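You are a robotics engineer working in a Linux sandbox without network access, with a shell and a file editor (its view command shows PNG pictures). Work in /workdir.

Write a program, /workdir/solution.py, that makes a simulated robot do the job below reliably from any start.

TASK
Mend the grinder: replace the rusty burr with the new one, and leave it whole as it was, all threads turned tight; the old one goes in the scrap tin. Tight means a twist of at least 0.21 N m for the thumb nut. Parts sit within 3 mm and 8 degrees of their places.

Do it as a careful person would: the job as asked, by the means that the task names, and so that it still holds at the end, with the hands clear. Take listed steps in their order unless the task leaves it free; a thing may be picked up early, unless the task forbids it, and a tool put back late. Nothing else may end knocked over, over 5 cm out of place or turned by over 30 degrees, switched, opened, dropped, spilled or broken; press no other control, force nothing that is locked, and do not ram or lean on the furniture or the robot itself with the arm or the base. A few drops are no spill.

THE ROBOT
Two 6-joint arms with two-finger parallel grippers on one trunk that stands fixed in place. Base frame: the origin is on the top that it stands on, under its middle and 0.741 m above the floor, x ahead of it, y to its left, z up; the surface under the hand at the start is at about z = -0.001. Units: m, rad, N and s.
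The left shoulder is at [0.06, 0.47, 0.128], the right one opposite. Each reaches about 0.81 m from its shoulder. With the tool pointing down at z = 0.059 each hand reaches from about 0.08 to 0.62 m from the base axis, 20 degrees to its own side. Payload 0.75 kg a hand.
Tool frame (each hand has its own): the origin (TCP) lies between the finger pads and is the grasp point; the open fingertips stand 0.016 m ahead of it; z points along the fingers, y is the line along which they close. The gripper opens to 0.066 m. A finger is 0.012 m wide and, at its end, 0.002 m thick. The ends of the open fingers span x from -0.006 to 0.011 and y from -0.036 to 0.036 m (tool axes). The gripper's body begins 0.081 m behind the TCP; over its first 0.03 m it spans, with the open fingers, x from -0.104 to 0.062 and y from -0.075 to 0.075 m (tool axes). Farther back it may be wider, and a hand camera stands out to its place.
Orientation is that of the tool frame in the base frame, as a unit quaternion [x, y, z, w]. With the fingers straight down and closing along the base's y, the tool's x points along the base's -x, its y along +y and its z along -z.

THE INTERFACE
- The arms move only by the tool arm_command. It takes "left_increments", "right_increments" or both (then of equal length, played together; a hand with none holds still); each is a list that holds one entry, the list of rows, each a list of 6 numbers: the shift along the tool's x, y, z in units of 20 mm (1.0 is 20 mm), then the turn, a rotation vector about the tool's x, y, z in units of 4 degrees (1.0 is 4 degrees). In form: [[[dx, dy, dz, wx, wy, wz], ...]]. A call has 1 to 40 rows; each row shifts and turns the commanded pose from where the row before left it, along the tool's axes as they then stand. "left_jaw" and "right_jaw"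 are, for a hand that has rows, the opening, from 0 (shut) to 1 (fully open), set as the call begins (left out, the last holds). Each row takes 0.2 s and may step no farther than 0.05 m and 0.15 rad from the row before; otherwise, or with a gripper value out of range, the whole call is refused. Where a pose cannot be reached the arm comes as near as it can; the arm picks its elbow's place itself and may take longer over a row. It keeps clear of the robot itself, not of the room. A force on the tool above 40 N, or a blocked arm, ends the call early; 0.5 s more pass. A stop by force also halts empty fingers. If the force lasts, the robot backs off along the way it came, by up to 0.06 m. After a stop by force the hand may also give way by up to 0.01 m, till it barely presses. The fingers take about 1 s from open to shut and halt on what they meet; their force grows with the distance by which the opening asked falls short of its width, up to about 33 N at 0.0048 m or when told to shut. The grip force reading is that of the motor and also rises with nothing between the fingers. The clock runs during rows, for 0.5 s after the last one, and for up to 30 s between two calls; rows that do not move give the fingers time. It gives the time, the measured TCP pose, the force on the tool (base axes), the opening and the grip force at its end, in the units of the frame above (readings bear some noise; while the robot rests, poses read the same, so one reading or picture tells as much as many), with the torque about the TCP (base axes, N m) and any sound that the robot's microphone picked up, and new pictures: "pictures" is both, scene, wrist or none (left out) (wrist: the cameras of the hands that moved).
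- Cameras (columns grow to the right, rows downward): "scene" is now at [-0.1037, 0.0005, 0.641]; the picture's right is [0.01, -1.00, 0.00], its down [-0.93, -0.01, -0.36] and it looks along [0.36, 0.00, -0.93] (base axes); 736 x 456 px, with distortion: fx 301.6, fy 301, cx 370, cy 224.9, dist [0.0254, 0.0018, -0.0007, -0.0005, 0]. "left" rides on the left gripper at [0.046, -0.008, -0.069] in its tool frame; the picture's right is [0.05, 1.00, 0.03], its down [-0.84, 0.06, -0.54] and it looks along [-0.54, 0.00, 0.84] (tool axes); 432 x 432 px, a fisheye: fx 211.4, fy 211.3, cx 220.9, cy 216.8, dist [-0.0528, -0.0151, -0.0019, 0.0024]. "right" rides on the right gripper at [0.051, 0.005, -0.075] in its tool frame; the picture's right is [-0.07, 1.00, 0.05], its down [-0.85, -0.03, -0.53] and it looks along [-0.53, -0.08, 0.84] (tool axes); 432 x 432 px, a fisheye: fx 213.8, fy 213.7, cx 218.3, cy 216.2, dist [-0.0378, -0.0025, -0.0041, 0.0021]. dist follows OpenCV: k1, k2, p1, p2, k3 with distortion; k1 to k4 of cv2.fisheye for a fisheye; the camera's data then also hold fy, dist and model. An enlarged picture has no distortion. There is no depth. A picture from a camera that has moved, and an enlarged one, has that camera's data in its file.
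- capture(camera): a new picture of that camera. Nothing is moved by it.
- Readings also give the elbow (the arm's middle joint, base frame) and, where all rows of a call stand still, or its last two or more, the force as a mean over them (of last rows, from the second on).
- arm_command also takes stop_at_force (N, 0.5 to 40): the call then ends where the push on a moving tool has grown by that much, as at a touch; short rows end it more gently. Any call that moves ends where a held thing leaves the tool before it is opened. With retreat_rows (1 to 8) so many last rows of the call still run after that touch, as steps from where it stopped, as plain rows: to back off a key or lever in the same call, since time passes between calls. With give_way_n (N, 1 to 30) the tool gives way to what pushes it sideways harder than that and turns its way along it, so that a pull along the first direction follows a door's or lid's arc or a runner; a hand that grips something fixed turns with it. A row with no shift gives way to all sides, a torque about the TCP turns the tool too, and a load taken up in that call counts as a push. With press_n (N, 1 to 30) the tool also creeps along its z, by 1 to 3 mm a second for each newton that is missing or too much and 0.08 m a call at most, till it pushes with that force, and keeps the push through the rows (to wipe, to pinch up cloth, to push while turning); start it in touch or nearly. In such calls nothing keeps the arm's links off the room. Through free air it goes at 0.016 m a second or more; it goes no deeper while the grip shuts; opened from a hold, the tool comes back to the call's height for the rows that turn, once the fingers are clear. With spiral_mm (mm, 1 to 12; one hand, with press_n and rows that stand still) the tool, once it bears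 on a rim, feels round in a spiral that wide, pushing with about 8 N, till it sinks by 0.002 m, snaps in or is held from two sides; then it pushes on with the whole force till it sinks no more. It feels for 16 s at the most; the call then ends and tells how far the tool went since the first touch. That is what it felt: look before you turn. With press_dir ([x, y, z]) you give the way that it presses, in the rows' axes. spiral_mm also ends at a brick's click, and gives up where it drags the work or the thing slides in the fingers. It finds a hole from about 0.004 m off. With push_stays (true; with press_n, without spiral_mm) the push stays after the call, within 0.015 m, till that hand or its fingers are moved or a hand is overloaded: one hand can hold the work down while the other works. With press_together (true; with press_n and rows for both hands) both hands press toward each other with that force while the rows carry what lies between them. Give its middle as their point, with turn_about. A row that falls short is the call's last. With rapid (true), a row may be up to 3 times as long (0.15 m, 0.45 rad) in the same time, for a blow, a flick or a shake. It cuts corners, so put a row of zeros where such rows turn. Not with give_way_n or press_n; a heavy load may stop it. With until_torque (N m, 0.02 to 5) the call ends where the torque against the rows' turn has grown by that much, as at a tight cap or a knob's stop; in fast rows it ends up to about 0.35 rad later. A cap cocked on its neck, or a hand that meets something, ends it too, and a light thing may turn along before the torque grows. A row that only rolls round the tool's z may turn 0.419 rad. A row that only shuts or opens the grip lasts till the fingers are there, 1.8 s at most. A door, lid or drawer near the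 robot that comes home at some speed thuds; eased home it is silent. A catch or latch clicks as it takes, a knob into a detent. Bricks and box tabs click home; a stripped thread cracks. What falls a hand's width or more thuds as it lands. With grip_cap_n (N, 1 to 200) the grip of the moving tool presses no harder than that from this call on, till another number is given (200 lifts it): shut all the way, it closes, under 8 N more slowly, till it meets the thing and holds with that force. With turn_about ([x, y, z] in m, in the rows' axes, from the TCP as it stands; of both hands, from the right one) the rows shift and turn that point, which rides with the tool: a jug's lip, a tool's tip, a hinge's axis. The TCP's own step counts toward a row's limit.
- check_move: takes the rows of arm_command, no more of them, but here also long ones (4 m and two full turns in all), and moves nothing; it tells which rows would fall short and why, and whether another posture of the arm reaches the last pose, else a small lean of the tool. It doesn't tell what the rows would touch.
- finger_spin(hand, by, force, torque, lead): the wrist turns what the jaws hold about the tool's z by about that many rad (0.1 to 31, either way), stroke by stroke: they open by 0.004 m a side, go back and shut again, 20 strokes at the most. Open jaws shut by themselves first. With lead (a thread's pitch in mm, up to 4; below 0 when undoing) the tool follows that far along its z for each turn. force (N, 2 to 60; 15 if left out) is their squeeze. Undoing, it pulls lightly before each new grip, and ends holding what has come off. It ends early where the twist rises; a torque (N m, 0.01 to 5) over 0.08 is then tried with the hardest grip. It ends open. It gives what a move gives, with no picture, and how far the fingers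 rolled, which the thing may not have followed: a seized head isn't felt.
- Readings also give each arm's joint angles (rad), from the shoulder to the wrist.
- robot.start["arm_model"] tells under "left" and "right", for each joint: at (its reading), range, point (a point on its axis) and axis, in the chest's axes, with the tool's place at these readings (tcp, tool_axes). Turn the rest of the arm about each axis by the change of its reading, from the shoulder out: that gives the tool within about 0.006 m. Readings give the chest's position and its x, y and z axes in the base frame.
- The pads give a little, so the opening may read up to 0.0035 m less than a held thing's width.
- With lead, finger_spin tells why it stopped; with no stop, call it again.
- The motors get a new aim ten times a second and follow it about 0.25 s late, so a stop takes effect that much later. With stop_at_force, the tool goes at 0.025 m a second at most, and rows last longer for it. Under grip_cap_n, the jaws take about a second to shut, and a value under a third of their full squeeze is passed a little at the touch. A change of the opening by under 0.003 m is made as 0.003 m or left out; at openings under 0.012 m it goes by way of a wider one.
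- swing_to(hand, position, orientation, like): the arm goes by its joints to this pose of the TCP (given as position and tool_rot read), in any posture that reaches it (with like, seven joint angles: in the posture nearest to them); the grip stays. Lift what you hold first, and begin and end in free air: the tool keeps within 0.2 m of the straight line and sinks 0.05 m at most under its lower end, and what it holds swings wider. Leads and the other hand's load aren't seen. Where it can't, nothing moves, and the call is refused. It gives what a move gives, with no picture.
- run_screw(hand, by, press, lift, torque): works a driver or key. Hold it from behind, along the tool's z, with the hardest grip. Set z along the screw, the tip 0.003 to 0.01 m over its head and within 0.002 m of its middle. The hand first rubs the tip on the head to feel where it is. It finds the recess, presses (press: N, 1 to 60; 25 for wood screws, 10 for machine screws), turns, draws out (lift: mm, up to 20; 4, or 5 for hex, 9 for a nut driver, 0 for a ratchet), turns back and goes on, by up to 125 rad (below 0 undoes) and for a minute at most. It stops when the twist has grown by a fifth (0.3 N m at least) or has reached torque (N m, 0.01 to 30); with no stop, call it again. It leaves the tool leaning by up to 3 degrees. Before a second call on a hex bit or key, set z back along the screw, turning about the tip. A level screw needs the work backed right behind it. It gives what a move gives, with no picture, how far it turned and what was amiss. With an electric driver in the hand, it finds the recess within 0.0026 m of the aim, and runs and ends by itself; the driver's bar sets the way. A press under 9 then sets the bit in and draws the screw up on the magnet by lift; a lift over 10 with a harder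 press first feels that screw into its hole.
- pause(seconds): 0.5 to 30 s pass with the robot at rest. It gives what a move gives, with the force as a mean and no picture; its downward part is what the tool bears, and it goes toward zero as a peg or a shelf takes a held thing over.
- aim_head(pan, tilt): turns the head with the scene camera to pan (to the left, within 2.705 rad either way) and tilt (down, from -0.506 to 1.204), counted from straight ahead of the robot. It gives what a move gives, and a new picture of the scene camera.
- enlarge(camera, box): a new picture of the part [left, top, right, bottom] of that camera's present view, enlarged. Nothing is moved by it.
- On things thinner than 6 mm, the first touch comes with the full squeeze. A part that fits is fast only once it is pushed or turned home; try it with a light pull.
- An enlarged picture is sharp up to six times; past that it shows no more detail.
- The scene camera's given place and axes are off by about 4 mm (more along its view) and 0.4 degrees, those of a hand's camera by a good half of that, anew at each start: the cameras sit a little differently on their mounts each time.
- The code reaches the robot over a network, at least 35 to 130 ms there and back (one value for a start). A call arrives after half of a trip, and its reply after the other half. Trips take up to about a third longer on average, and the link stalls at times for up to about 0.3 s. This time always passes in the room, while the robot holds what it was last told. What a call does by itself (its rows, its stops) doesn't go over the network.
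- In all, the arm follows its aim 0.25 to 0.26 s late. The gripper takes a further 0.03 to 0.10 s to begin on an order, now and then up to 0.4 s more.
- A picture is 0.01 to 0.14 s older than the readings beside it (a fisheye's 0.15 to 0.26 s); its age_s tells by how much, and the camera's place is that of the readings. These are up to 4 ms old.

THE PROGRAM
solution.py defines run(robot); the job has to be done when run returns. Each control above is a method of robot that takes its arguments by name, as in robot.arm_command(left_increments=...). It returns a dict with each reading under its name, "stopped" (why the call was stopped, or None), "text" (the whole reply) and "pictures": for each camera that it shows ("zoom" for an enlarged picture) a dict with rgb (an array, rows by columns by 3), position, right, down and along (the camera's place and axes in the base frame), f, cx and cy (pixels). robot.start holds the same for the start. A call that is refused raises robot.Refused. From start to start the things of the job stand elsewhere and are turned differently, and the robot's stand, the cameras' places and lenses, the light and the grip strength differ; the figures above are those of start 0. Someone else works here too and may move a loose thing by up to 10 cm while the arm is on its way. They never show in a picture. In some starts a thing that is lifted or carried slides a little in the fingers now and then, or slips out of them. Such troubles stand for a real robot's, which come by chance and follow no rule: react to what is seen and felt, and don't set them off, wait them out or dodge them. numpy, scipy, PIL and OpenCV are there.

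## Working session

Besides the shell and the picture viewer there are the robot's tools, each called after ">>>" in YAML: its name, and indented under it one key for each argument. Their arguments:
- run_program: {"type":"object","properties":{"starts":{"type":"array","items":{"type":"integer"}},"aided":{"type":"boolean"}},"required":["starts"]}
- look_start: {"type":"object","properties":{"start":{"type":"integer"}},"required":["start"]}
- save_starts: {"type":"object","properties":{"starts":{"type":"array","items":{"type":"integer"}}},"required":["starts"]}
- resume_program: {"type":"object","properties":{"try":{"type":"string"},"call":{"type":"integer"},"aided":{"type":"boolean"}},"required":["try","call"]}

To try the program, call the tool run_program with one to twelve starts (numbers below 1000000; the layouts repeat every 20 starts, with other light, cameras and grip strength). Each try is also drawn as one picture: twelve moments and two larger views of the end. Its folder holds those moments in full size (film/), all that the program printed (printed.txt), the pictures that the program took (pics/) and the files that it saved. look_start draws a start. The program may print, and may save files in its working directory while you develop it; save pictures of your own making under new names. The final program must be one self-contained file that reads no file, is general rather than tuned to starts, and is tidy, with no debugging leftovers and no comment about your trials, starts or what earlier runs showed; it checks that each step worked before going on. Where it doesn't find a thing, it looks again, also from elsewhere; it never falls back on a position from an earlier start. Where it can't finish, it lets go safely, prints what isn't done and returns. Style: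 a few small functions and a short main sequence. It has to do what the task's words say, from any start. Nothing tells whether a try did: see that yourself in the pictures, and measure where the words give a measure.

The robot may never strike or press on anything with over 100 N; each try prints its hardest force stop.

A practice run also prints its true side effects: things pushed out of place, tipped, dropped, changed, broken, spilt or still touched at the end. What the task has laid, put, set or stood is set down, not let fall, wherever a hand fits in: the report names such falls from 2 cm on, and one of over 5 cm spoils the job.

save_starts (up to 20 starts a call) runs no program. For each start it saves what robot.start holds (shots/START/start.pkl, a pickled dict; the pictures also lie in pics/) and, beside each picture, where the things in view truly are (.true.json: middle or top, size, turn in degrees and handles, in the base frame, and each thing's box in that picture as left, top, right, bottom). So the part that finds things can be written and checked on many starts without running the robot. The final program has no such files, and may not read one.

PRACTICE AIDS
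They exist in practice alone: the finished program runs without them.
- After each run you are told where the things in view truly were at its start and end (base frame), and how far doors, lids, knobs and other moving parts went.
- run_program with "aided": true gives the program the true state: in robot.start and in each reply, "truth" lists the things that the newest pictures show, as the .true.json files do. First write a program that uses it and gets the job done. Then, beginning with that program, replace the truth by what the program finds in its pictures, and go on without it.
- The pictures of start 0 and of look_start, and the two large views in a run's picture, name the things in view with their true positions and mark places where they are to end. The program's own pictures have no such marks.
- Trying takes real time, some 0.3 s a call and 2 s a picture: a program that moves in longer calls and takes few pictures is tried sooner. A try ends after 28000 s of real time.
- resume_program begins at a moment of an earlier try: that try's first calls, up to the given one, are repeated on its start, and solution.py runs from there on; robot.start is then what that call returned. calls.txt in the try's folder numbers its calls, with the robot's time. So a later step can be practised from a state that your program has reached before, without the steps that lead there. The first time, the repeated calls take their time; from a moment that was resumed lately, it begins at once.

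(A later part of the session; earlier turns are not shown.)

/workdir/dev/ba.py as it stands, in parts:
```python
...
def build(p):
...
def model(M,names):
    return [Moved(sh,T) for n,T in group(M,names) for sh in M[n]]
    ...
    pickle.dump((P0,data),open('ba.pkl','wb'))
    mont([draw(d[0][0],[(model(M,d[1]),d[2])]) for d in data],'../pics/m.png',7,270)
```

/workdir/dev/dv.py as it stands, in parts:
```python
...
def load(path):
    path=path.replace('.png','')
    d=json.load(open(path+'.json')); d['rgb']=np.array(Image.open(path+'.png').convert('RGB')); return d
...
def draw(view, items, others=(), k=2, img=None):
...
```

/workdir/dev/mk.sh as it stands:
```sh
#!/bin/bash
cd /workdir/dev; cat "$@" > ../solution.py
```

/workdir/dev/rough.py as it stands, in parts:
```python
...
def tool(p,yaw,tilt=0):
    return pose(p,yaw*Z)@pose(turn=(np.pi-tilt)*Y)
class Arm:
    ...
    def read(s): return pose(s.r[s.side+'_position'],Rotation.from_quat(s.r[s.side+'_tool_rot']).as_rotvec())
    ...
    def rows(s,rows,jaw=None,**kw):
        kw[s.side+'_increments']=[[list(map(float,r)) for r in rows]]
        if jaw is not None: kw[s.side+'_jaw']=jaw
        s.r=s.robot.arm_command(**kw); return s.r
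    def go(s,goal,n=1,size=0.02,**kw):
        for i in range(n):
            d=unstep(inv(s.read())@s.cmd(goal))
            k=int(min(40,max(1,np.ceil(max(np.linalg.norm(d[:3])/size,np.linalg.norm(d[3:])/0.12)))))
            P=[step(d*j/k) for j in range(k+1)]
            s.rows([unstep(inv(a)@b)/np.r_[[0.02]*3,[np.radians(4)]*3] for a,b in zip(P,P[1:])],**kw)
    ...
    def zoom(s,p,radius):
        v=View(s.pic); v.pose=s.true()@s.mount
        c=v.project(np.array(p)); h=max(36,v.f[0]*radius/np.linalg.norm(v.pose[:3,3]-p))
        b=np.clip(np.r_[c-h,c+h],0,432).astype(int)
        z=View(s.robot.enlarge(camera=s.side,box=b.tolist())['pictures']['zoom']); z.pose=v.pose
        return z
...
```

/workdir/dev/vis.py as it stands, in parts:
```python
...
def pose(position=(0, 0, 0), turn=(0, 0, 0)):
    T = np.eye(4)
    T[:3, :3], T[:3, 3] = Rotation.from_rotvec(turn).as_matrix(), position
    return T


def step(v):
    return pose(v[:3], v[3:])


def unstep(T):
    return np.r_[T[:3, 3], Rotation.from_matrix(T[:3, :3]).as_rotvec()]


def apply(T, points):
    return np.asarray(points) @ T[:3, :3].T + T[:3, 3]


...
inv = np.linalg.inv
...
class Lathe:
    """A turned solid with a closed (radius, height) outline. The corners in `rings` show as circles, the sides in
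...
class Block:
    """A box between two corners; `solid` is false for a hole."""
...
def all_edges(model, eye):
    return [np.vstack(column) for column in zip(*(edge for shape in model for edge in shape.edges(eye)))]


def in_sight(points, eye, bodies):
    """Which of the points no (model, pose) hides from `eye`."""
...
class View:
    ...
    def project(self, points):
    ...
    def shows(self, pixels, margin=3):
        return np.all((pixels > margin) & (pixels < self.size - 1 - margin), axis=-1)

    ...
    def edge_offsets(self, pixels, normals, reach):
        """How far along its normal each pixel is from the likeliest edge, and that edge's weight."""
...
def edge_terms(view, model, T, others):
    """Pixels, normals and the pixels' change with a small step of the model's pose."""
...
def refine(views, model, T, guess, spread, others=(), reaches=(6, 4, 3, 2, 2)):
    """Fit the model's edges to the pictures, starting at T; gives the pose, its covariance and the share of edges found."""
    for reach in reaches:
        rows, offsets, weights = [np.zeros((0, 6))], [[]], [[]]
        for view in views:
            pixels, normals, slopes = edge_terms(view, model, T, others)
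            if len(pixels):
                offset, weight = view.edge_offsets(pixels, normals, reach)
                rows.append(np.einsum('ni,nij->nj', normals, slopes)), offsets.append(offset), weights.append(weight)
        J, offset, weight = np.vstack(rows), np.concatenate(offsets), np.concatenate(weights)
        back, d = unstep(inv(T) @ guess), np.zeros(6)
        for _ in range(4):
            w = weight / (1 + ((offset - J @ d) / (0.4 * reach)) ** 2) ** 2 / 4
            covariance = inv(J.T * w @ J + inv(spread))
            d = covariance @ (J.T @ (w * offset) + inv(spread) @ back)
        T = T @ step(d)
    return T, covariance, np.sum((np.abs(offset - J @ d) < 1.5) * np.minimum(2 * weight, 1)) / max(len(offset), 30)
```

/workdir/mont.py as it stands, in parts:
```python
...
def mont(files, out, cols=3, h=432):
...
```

View /workdir/pics/m.png

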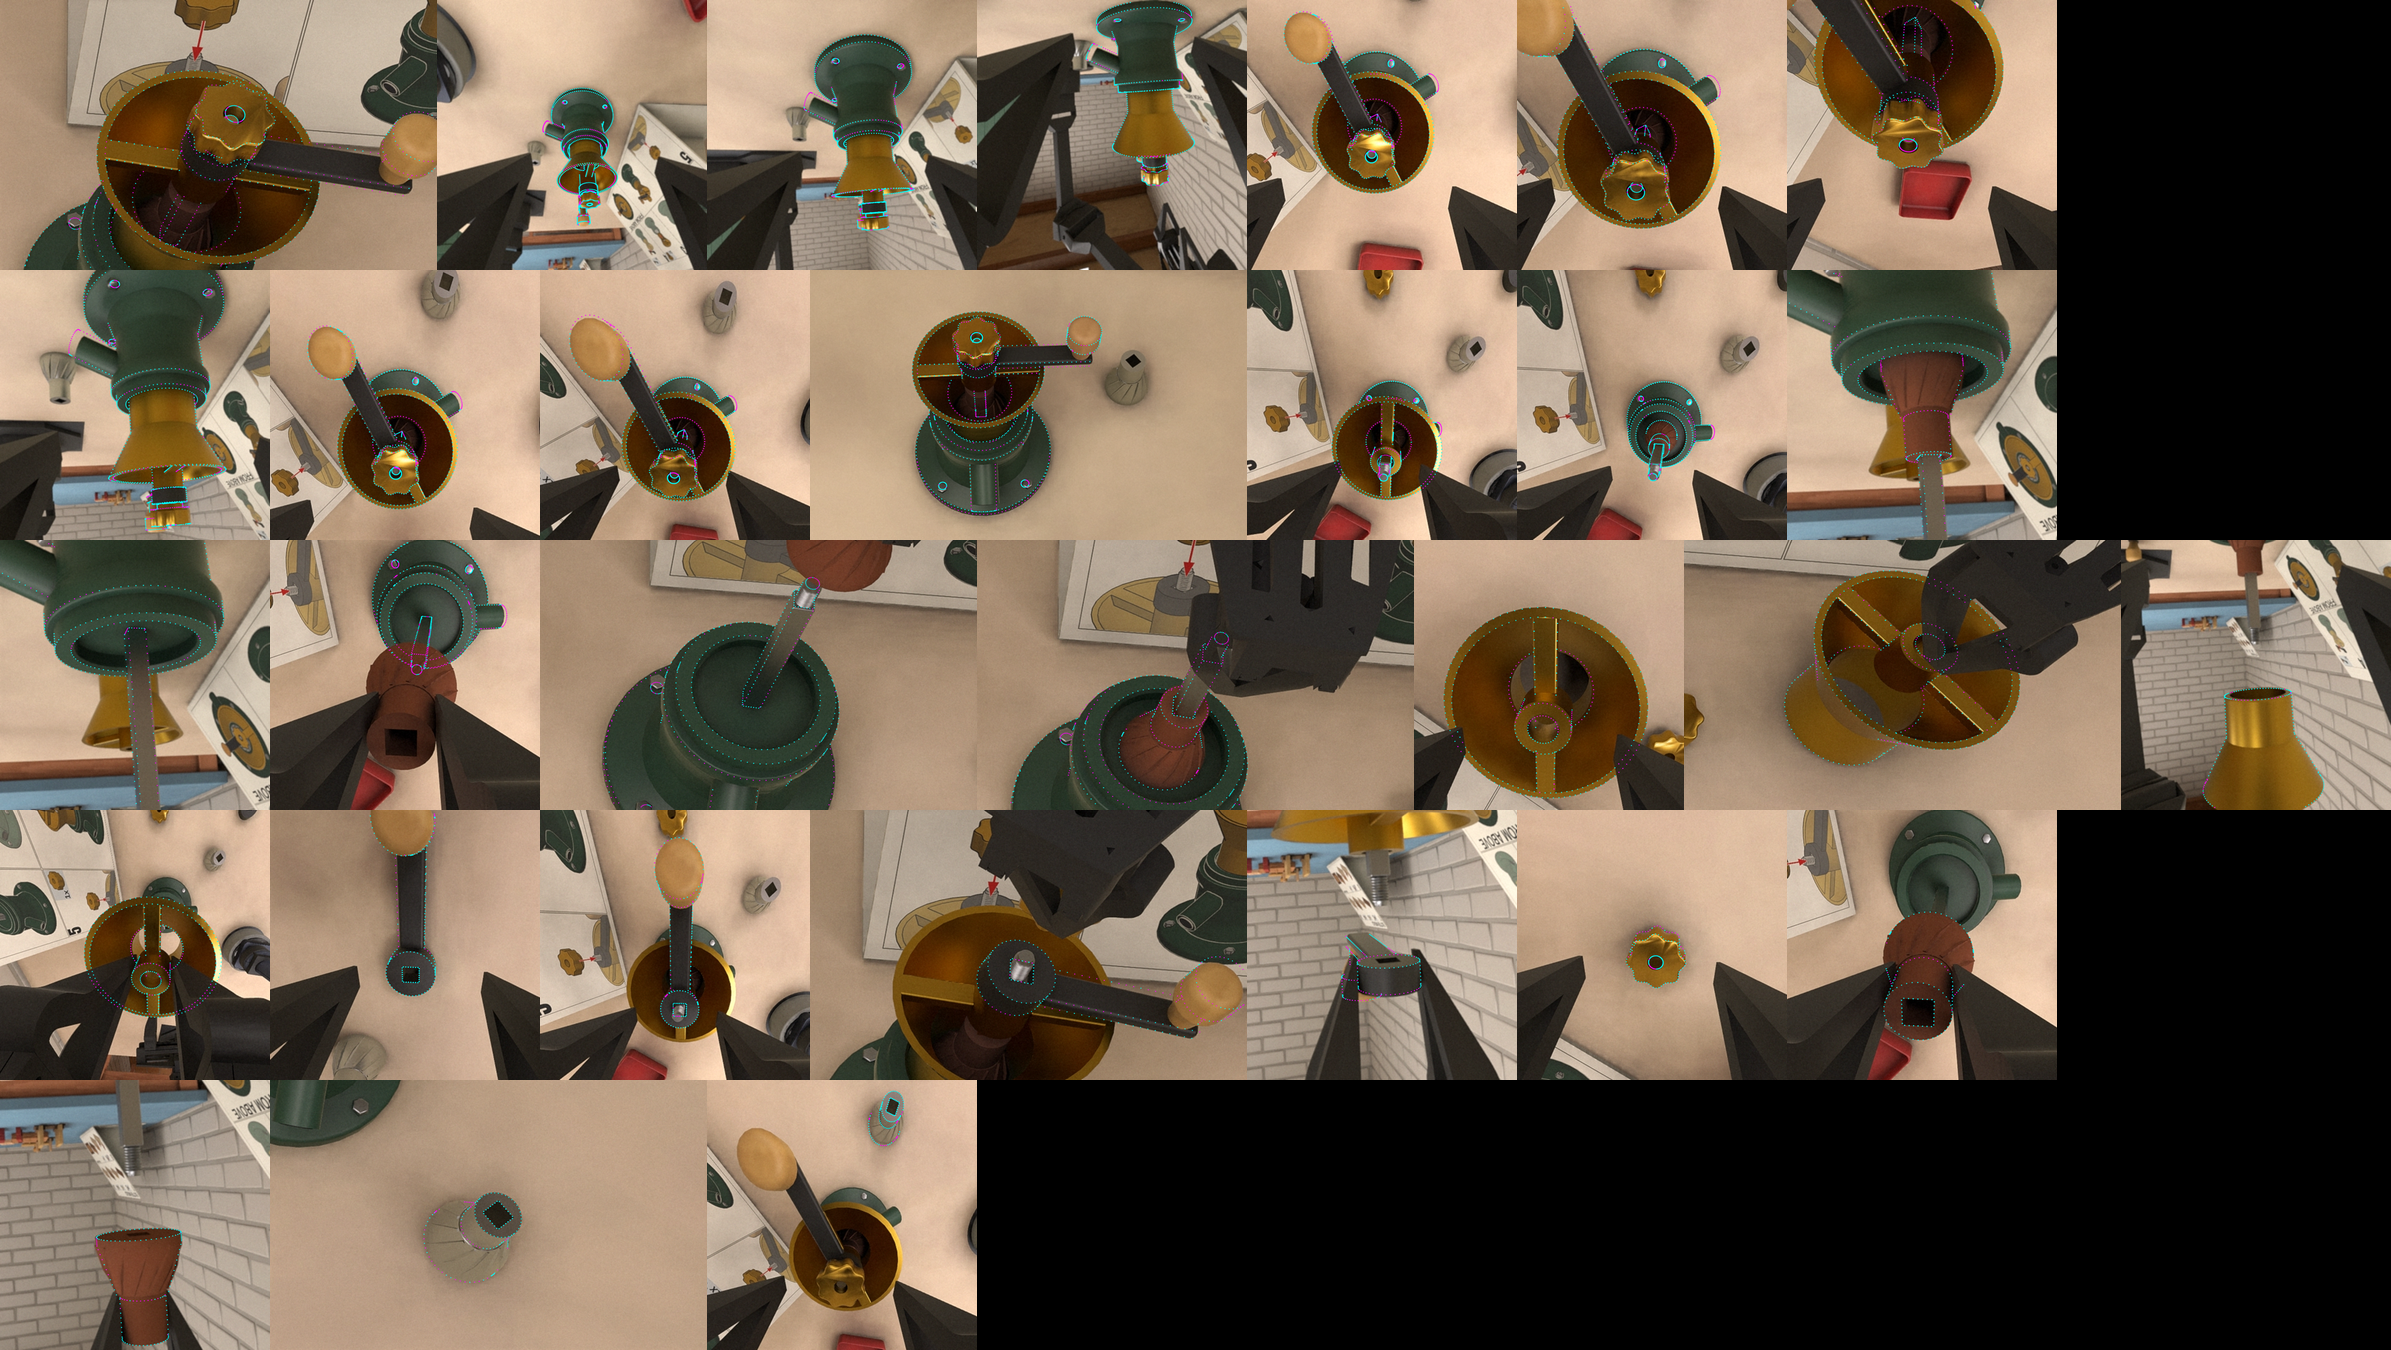

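```bash
cd /workdir/dev; cat > ba2.py <<'EOF'
from ba import *
p,data=pickle.load(open('ba.pkl','rb'))
p=dict(p); p.update(spL=36,bo=34.3,bz=11,kx=69)
for d in data:
    if 'hopper' in d[1] and 'base' in d[1]: d[1]=d[1]+['burr']
keys=list(p); prior=np.array([p[k] for k in keys],float); sig=np.full(len(keys),1.0)
for k,s in dict(hR=.01,hubZ=.05,bH=.1,nH=.3,spL=3,spZ=3,spA=3,spY=.01,kza=3,kzb=3,kzc=2).items(): sig[keys.index(k)]=s
for it,reach in enumerate((6,5,4,3,3,2,2,2)):
    M=build(p); Ms=[build({**p,k:p[k]+1e-4}) for k in keys]
    H=np.diag(1/sig**2); b=(prior-np.array([p[k] for k in keys]))/sig**2; back=[]; qs=[]
    for d in data:
        vs,names,T,T0,S=d; m=model(M,names); Jd=[];Jp=[];O=[];W=[]
        for v in vs:
            eye=(inv(T)@v.pose)[:3,3]; P,Tn=all_edges(m,eye); px=v.project(apply(T,P)); keep=v.shows(px)
            keep[keep]=in_sight(apply(T,P[keep]),v.pose[:3,3],[(m,T)])
            px,nr,sl=edge_terms(v,m,T,[])
            if not len(px): continue
            o,w=v.edge_offsets(px,nr,reach)
            J=np.zeros((len(px),len(keys)))
            for j,Mj in enumerate(Ms):
                Pj=all_edges(model(Mj,names),eye)[0]
                if len(Pj)==len(P): J[:,j]=np.sum((v.project(apply(T,Pj[keep]))-px)*nr,1)/1e-4
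            J[np.abs(J)>200]=0
            Jd.append(J);Jp.append(np.einsum('ni,nij->nj',nr,sl));O.append(o);W.append(w/(1+(o/(0.4*reach))**2)**2)
        Jd,Jp,O,W=np.vstack(Jd),np.vstack(Jp),np.concatenate(O),np.concatenate(W)
        A=inv(Jp.T*W@Jp+inv(S)*0.3); B=Jp.T*W@Jd; c=Jp.T@(W*O)+0.3*inv(S)@unstep(inv(T)@T0)
        H+=Jd.T*W@Jd-B.T@A@B; b+=Jd.T@(W*O)-B.T@A@c; back.append((A,B,c)); qs.append(np.mean(np.abs(O)<1))
    dd=np.linalg.solve(H,b)
    for k,x in zip(keys,dd): p[k]+=x
    for d,(A,B,c) in zip(data,back): d[2]=d[2]@step(A@(c-B@dd))
    print(it,np.mean(qs))
sd=np.sqrt(np.diag(inv(H)))
print(', '.join(f'{k}={p[k]:.2f}({s:.2f})' for k,s in zip(keys,sd)))
pickle.dump((p,data),open('ba2.pkl','wb')); M=build(p)
mont([draw(data[i][0][j],[(model(M,data[i][1]),data[i][2])]) for i,j in ((2,1),(2,2),(9,0),(11,1),(12,1),(13,1),(15,0),(23,0),(26,0),(27,0),(28,0),(22,0))],'../pics/m.png',4,480)
EOF
time python3 ba2.py
```

```text
0 0.5877986687481467
1 0.6731899919119912
2 0.7244224844391757
3 0.7512087817790347
4 0.7655289303461705
5 0.7756345614778567
6 0.7794411836589662
7 0.7816685584267673
fR=57.56(0.03), fH=7.29(0.07), c1=42.26(0.19), c2=34.14(0.08), z2=28.95(0.39), c3=35.64(0.13), z3=60.02(1.00), sR=39.71(0.02), sZ0=66.00(1.00), sZ=74.33(0.04), rR=35.84(0.02), rZ=83.08(0.04), ri=28.82(0.02), bo=35.42(0.03), bz=12.23(0.06), br=3.63(0.03), sh=4.25(0.01), shZ=164.04(0.07), st=3.78(0.03), stT=3.05(0.02), top=176.72(0.06), spY=30.00(0.01), spZ=52.52(0.21), spA=22.22(0.43), spR=10.51(0.04), spL=34.89(0.09), hc=26.70(0.03), hci=22.32(0.02), hz=32.06(0.07), hR=45.84(0.01), hRi=42.32(0.02), hZ=67.88(0.04), hub=12.52(0.02), hubi=6.90(0.03), hubZ=77.97(0.04), cw=4.91(0.02), cz=67.32(0.05), kR=14.03(0.02), kH=11.99(0.05), kw=7.10(0.02), kz0=1.39(0.09), kz1=5.63(0.07),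 kL=77.00(1.00), kh=4.80(0.03), kx=69.86(0.04), kr=10.78(0.02), kr0=6.50(0.09), kza=16.00(3.00), kzb=20.53(0.12), kzc=32.92(0.10), kzd=36.00(1.00), nR=14.68(0.02), nA=1.07(0.02), nH=17.47(0.05), nz=6.01(0.05), nh=4.26(0.02), nc=9.70(0.07), bR=18.93(0.04), bZ=4.61(0.27), bc=11.03(0.15), bcZ=25.52(0.14), bn=10.53(0.02), bH=44.04(0.05), bh=4.84(0.02)
real	1m43.216s
user	1m59.966s
sys	0m1.377s
```

View /workdir/pics/m.png

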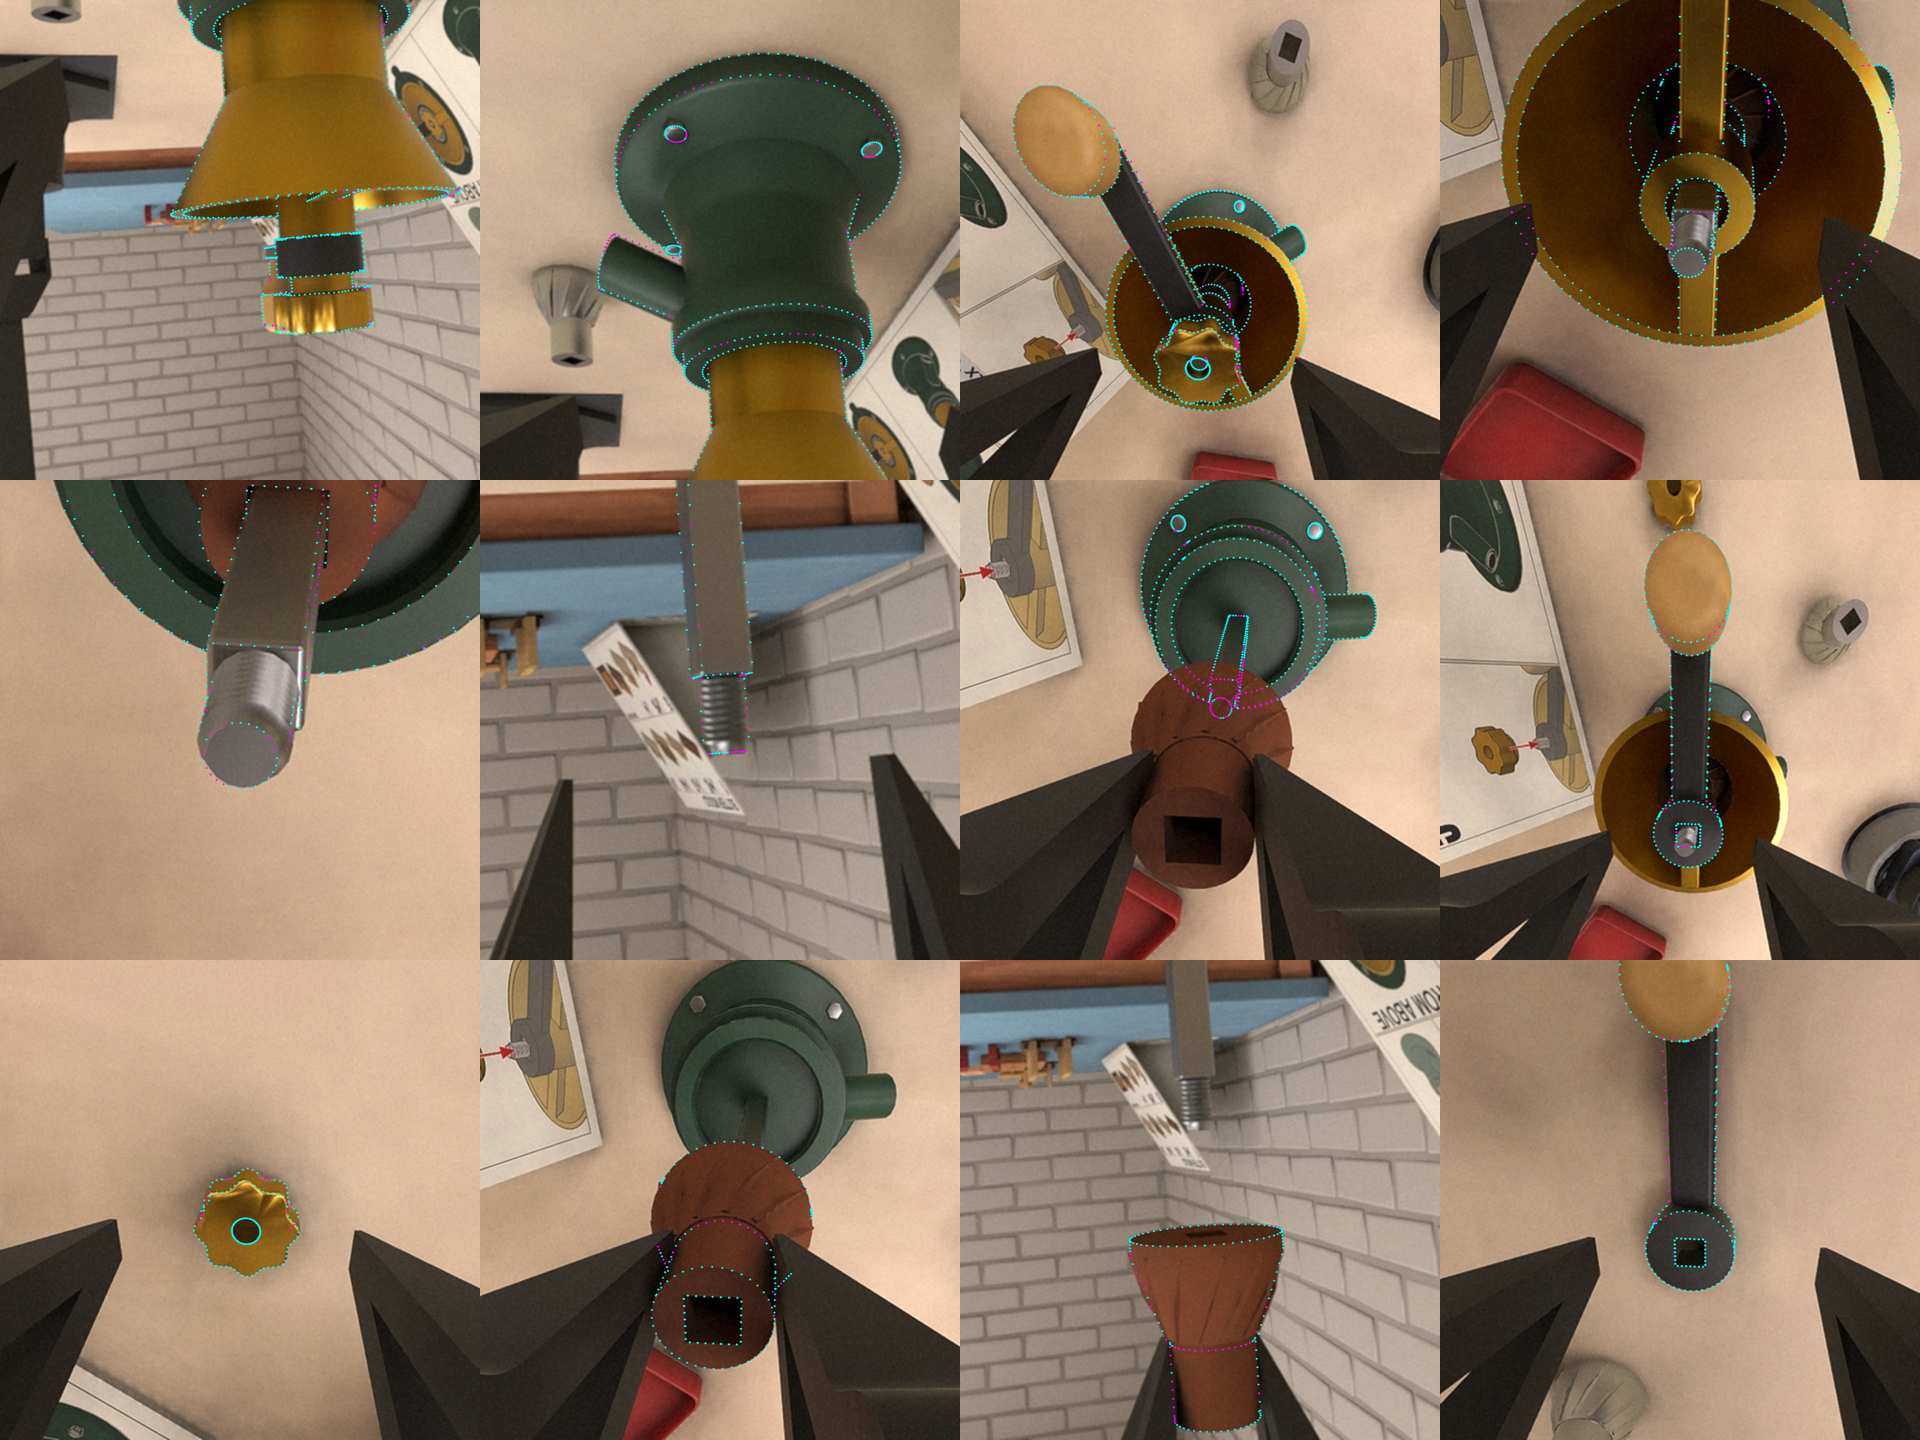

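```bash
cd /workdir/dev; cat > parts.py <<'EOF'


def square_hole(half, height):
    return Block((-half, -half, height), (half, half, height), (0, 1), solid=False)


BASE = [Lathe([(0, 0), (57.6, 0), (57.6, 7.3), (42, 8), (34.1, 29), (35.6, 60), (39.7, 66), (39.7, 74.3), (35.85, 75),
               (35.85, 83), (28.8, 83), (28.8, 75), (0, 75)], (1, 2, 7, 9, 10), (3, 4, 6, 8)),
        *(Lathe([(0, 7), (3.6, 7), (3.6, 12.2), (0, 12.2)], (2,), at=(x, y, 0)) for x in (35.4, -35.4) for y in (35.4, -35.4)),
        Lathe([(0, 0), (10.5, 0), (10.5, 35), (0, 35)], (2,), (1,), at=(0, -30, 52.5), turn=(112, 0, 0)),
        Block((-4.25, -4.25, 75), (4.25, 4.25, 164)),
        Lathe([(0, 164), (3.8, 164), (3.8, 175.3), (3.05, 176.8), (0, 176.8)], (3,), (1,))]
HOPPER = [Lathe([(22.3, 0), (26.7, 0), (26.7, 32), (45.85, 67.9), (42.3, 67.9), (22.3, 32)], (1, 3, 4, 5), (1, 2)),
          Lathe([(6.9, 54), (12.5, 54), (12.5, 78), (6.9, 78)], (2, 3), (1,)),
          Block((12, -4.9, 62), (42, 4.9, 67.3), ()), Block((-42, -4.9, 62), (-12, 4.9, 67.3), ()),
          Block((-42, -4.9, 67.3), (42, 4.9, 67.3), (0,), solid=False)]
CRANK = [Lathe([(5, 0), (14, 0), (14, 12), (5, 12)], (1, 2), (1,)), square_hole(4.8, 12),
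         Block((13, -7.1, 1.2), (77, 7.1, 5.7), (0,)),
         Lathe([(0, 6), (6.5, 6), (6.5, 16), (10.8, 20.5), (10.8, 33), (8, 36), (0, 36)], (3, 4), (3,), at=(69.9, 0, 0))]
NUT = [Lathe([(4.25, 0), (9.8, 0), (9.8, 5.5), (14.68, 5.5), (14.68, 17), (4.25, 17)], (1, 3, 4, 5), (1,), lobes=1.07)]
BURR = [Lathe([(5, 0), (18.9, 0), (18.9, 4.5), (11, 25.6), (10.5, 25.6), (10.5, 44), (5, 44)], (1, 4, 5), (1, 2, 4)),
        square_hole(4.84, 44)]
EOF
cat > e4.py <<'EOF'
import json
def run(robot):
    T={t['name']:t for t in robot.start['truth']}
    h=T['brass hopper']; G=pose([*h['centre'][:2],h['foot_top_z'][0]-0.075],np.radians(h['yaw'])*Z); g=G[:3,3]
    print('G',json.dumps(G.tolist())); print('MODEL',json.dumps(robot.start['arm_model']))
    rng=np.random.default_rng(1)
    R,L=Arm(robot,'right'),Arm(robot,'left')
    L.go(tool([0.25,0.42,0.33],0))
    for a,sy in ((R,-0.47),(L,0.47)):
        S=np.array([0.06,sy,0.128]); n=0
        todo=[]
        while len(todo)<(20 if sy<0 else 10):
            p=g+np.r_[rng.uniform(-0.12,0.0),np.sign(sy)*rng.uniform(0,0.22),rng.uniform(0.23,0.29)]
            low=len(todo)%2==1
            if low: p=g+np.r_[rng.uniform(-0.12,0.0),np.sign(sy)*rng.uniform(0.17,0.26),rng.uniform(0.09,0.13)]
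            if p[0]<0.12: continue
            az=np.arctan2(*(p-S)[1::-1]); P=tool(p,az+rng.uniform(-0.6,0.6),rng.choice([0,0,0.25,0.5]))
            if not low and rng.random()<0.4: P=tool(p,az+rng.uniform(-2.6,2.6),0)
            w=apply(P,(0,0,-0.2))
            if 0.27<np.linalg.norm(w-S)<0.58 and np.hypot(*(w-S)[:2])>0.2: todo.append(P)
        for P in todo:
            t=a.read()
            if t[2,3]<0.2: t[2,3]=0.24; a.go(t)
            U=P.copy(); U[2,3]=max(P[2,3],0.24)
            try: a.r=robot.swing_to(hand=a.side,position=U[:3,3].tolist(),orientation=Rotation.from_matrix(U[:3,:3]).as_quat().tolist(),like=[abs(np.arctan2(*(P[:3,3]-S)[1::-1])),0,0,1.5,0,1.5,0])
            except robot.Refused as e: print('refused',e); continue
            a.go(P); a.rows([[0]*6]); v=a.zoom(g+0.1*Z,0.105)
            print('OBS',json.dumps(dict(side=a.side,f=v.f[0],c=v.centre.tolist(),**{k:a.r[a.side+'_'+k] for k in ('position','tool_rot','joint angles','ft_force','ft_torque')})))
        t=a.read(); t[2,3]=max(0.26,t[2,3]); a.go(t); P=tool([0.25,sy*0.9,0.33],0)
        a.r=robot.swing_to(hand=a.side,position=P[:3,3].tolist(),orientation=Rotation.from_matrix(P[:3,:3]).as_quat().tolist(),like=[0,0,0,1.5,0,1.5,0])
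EOF
./mk.sh vis.py parts.py rough.py e4.py
```

```text
(no output)
```

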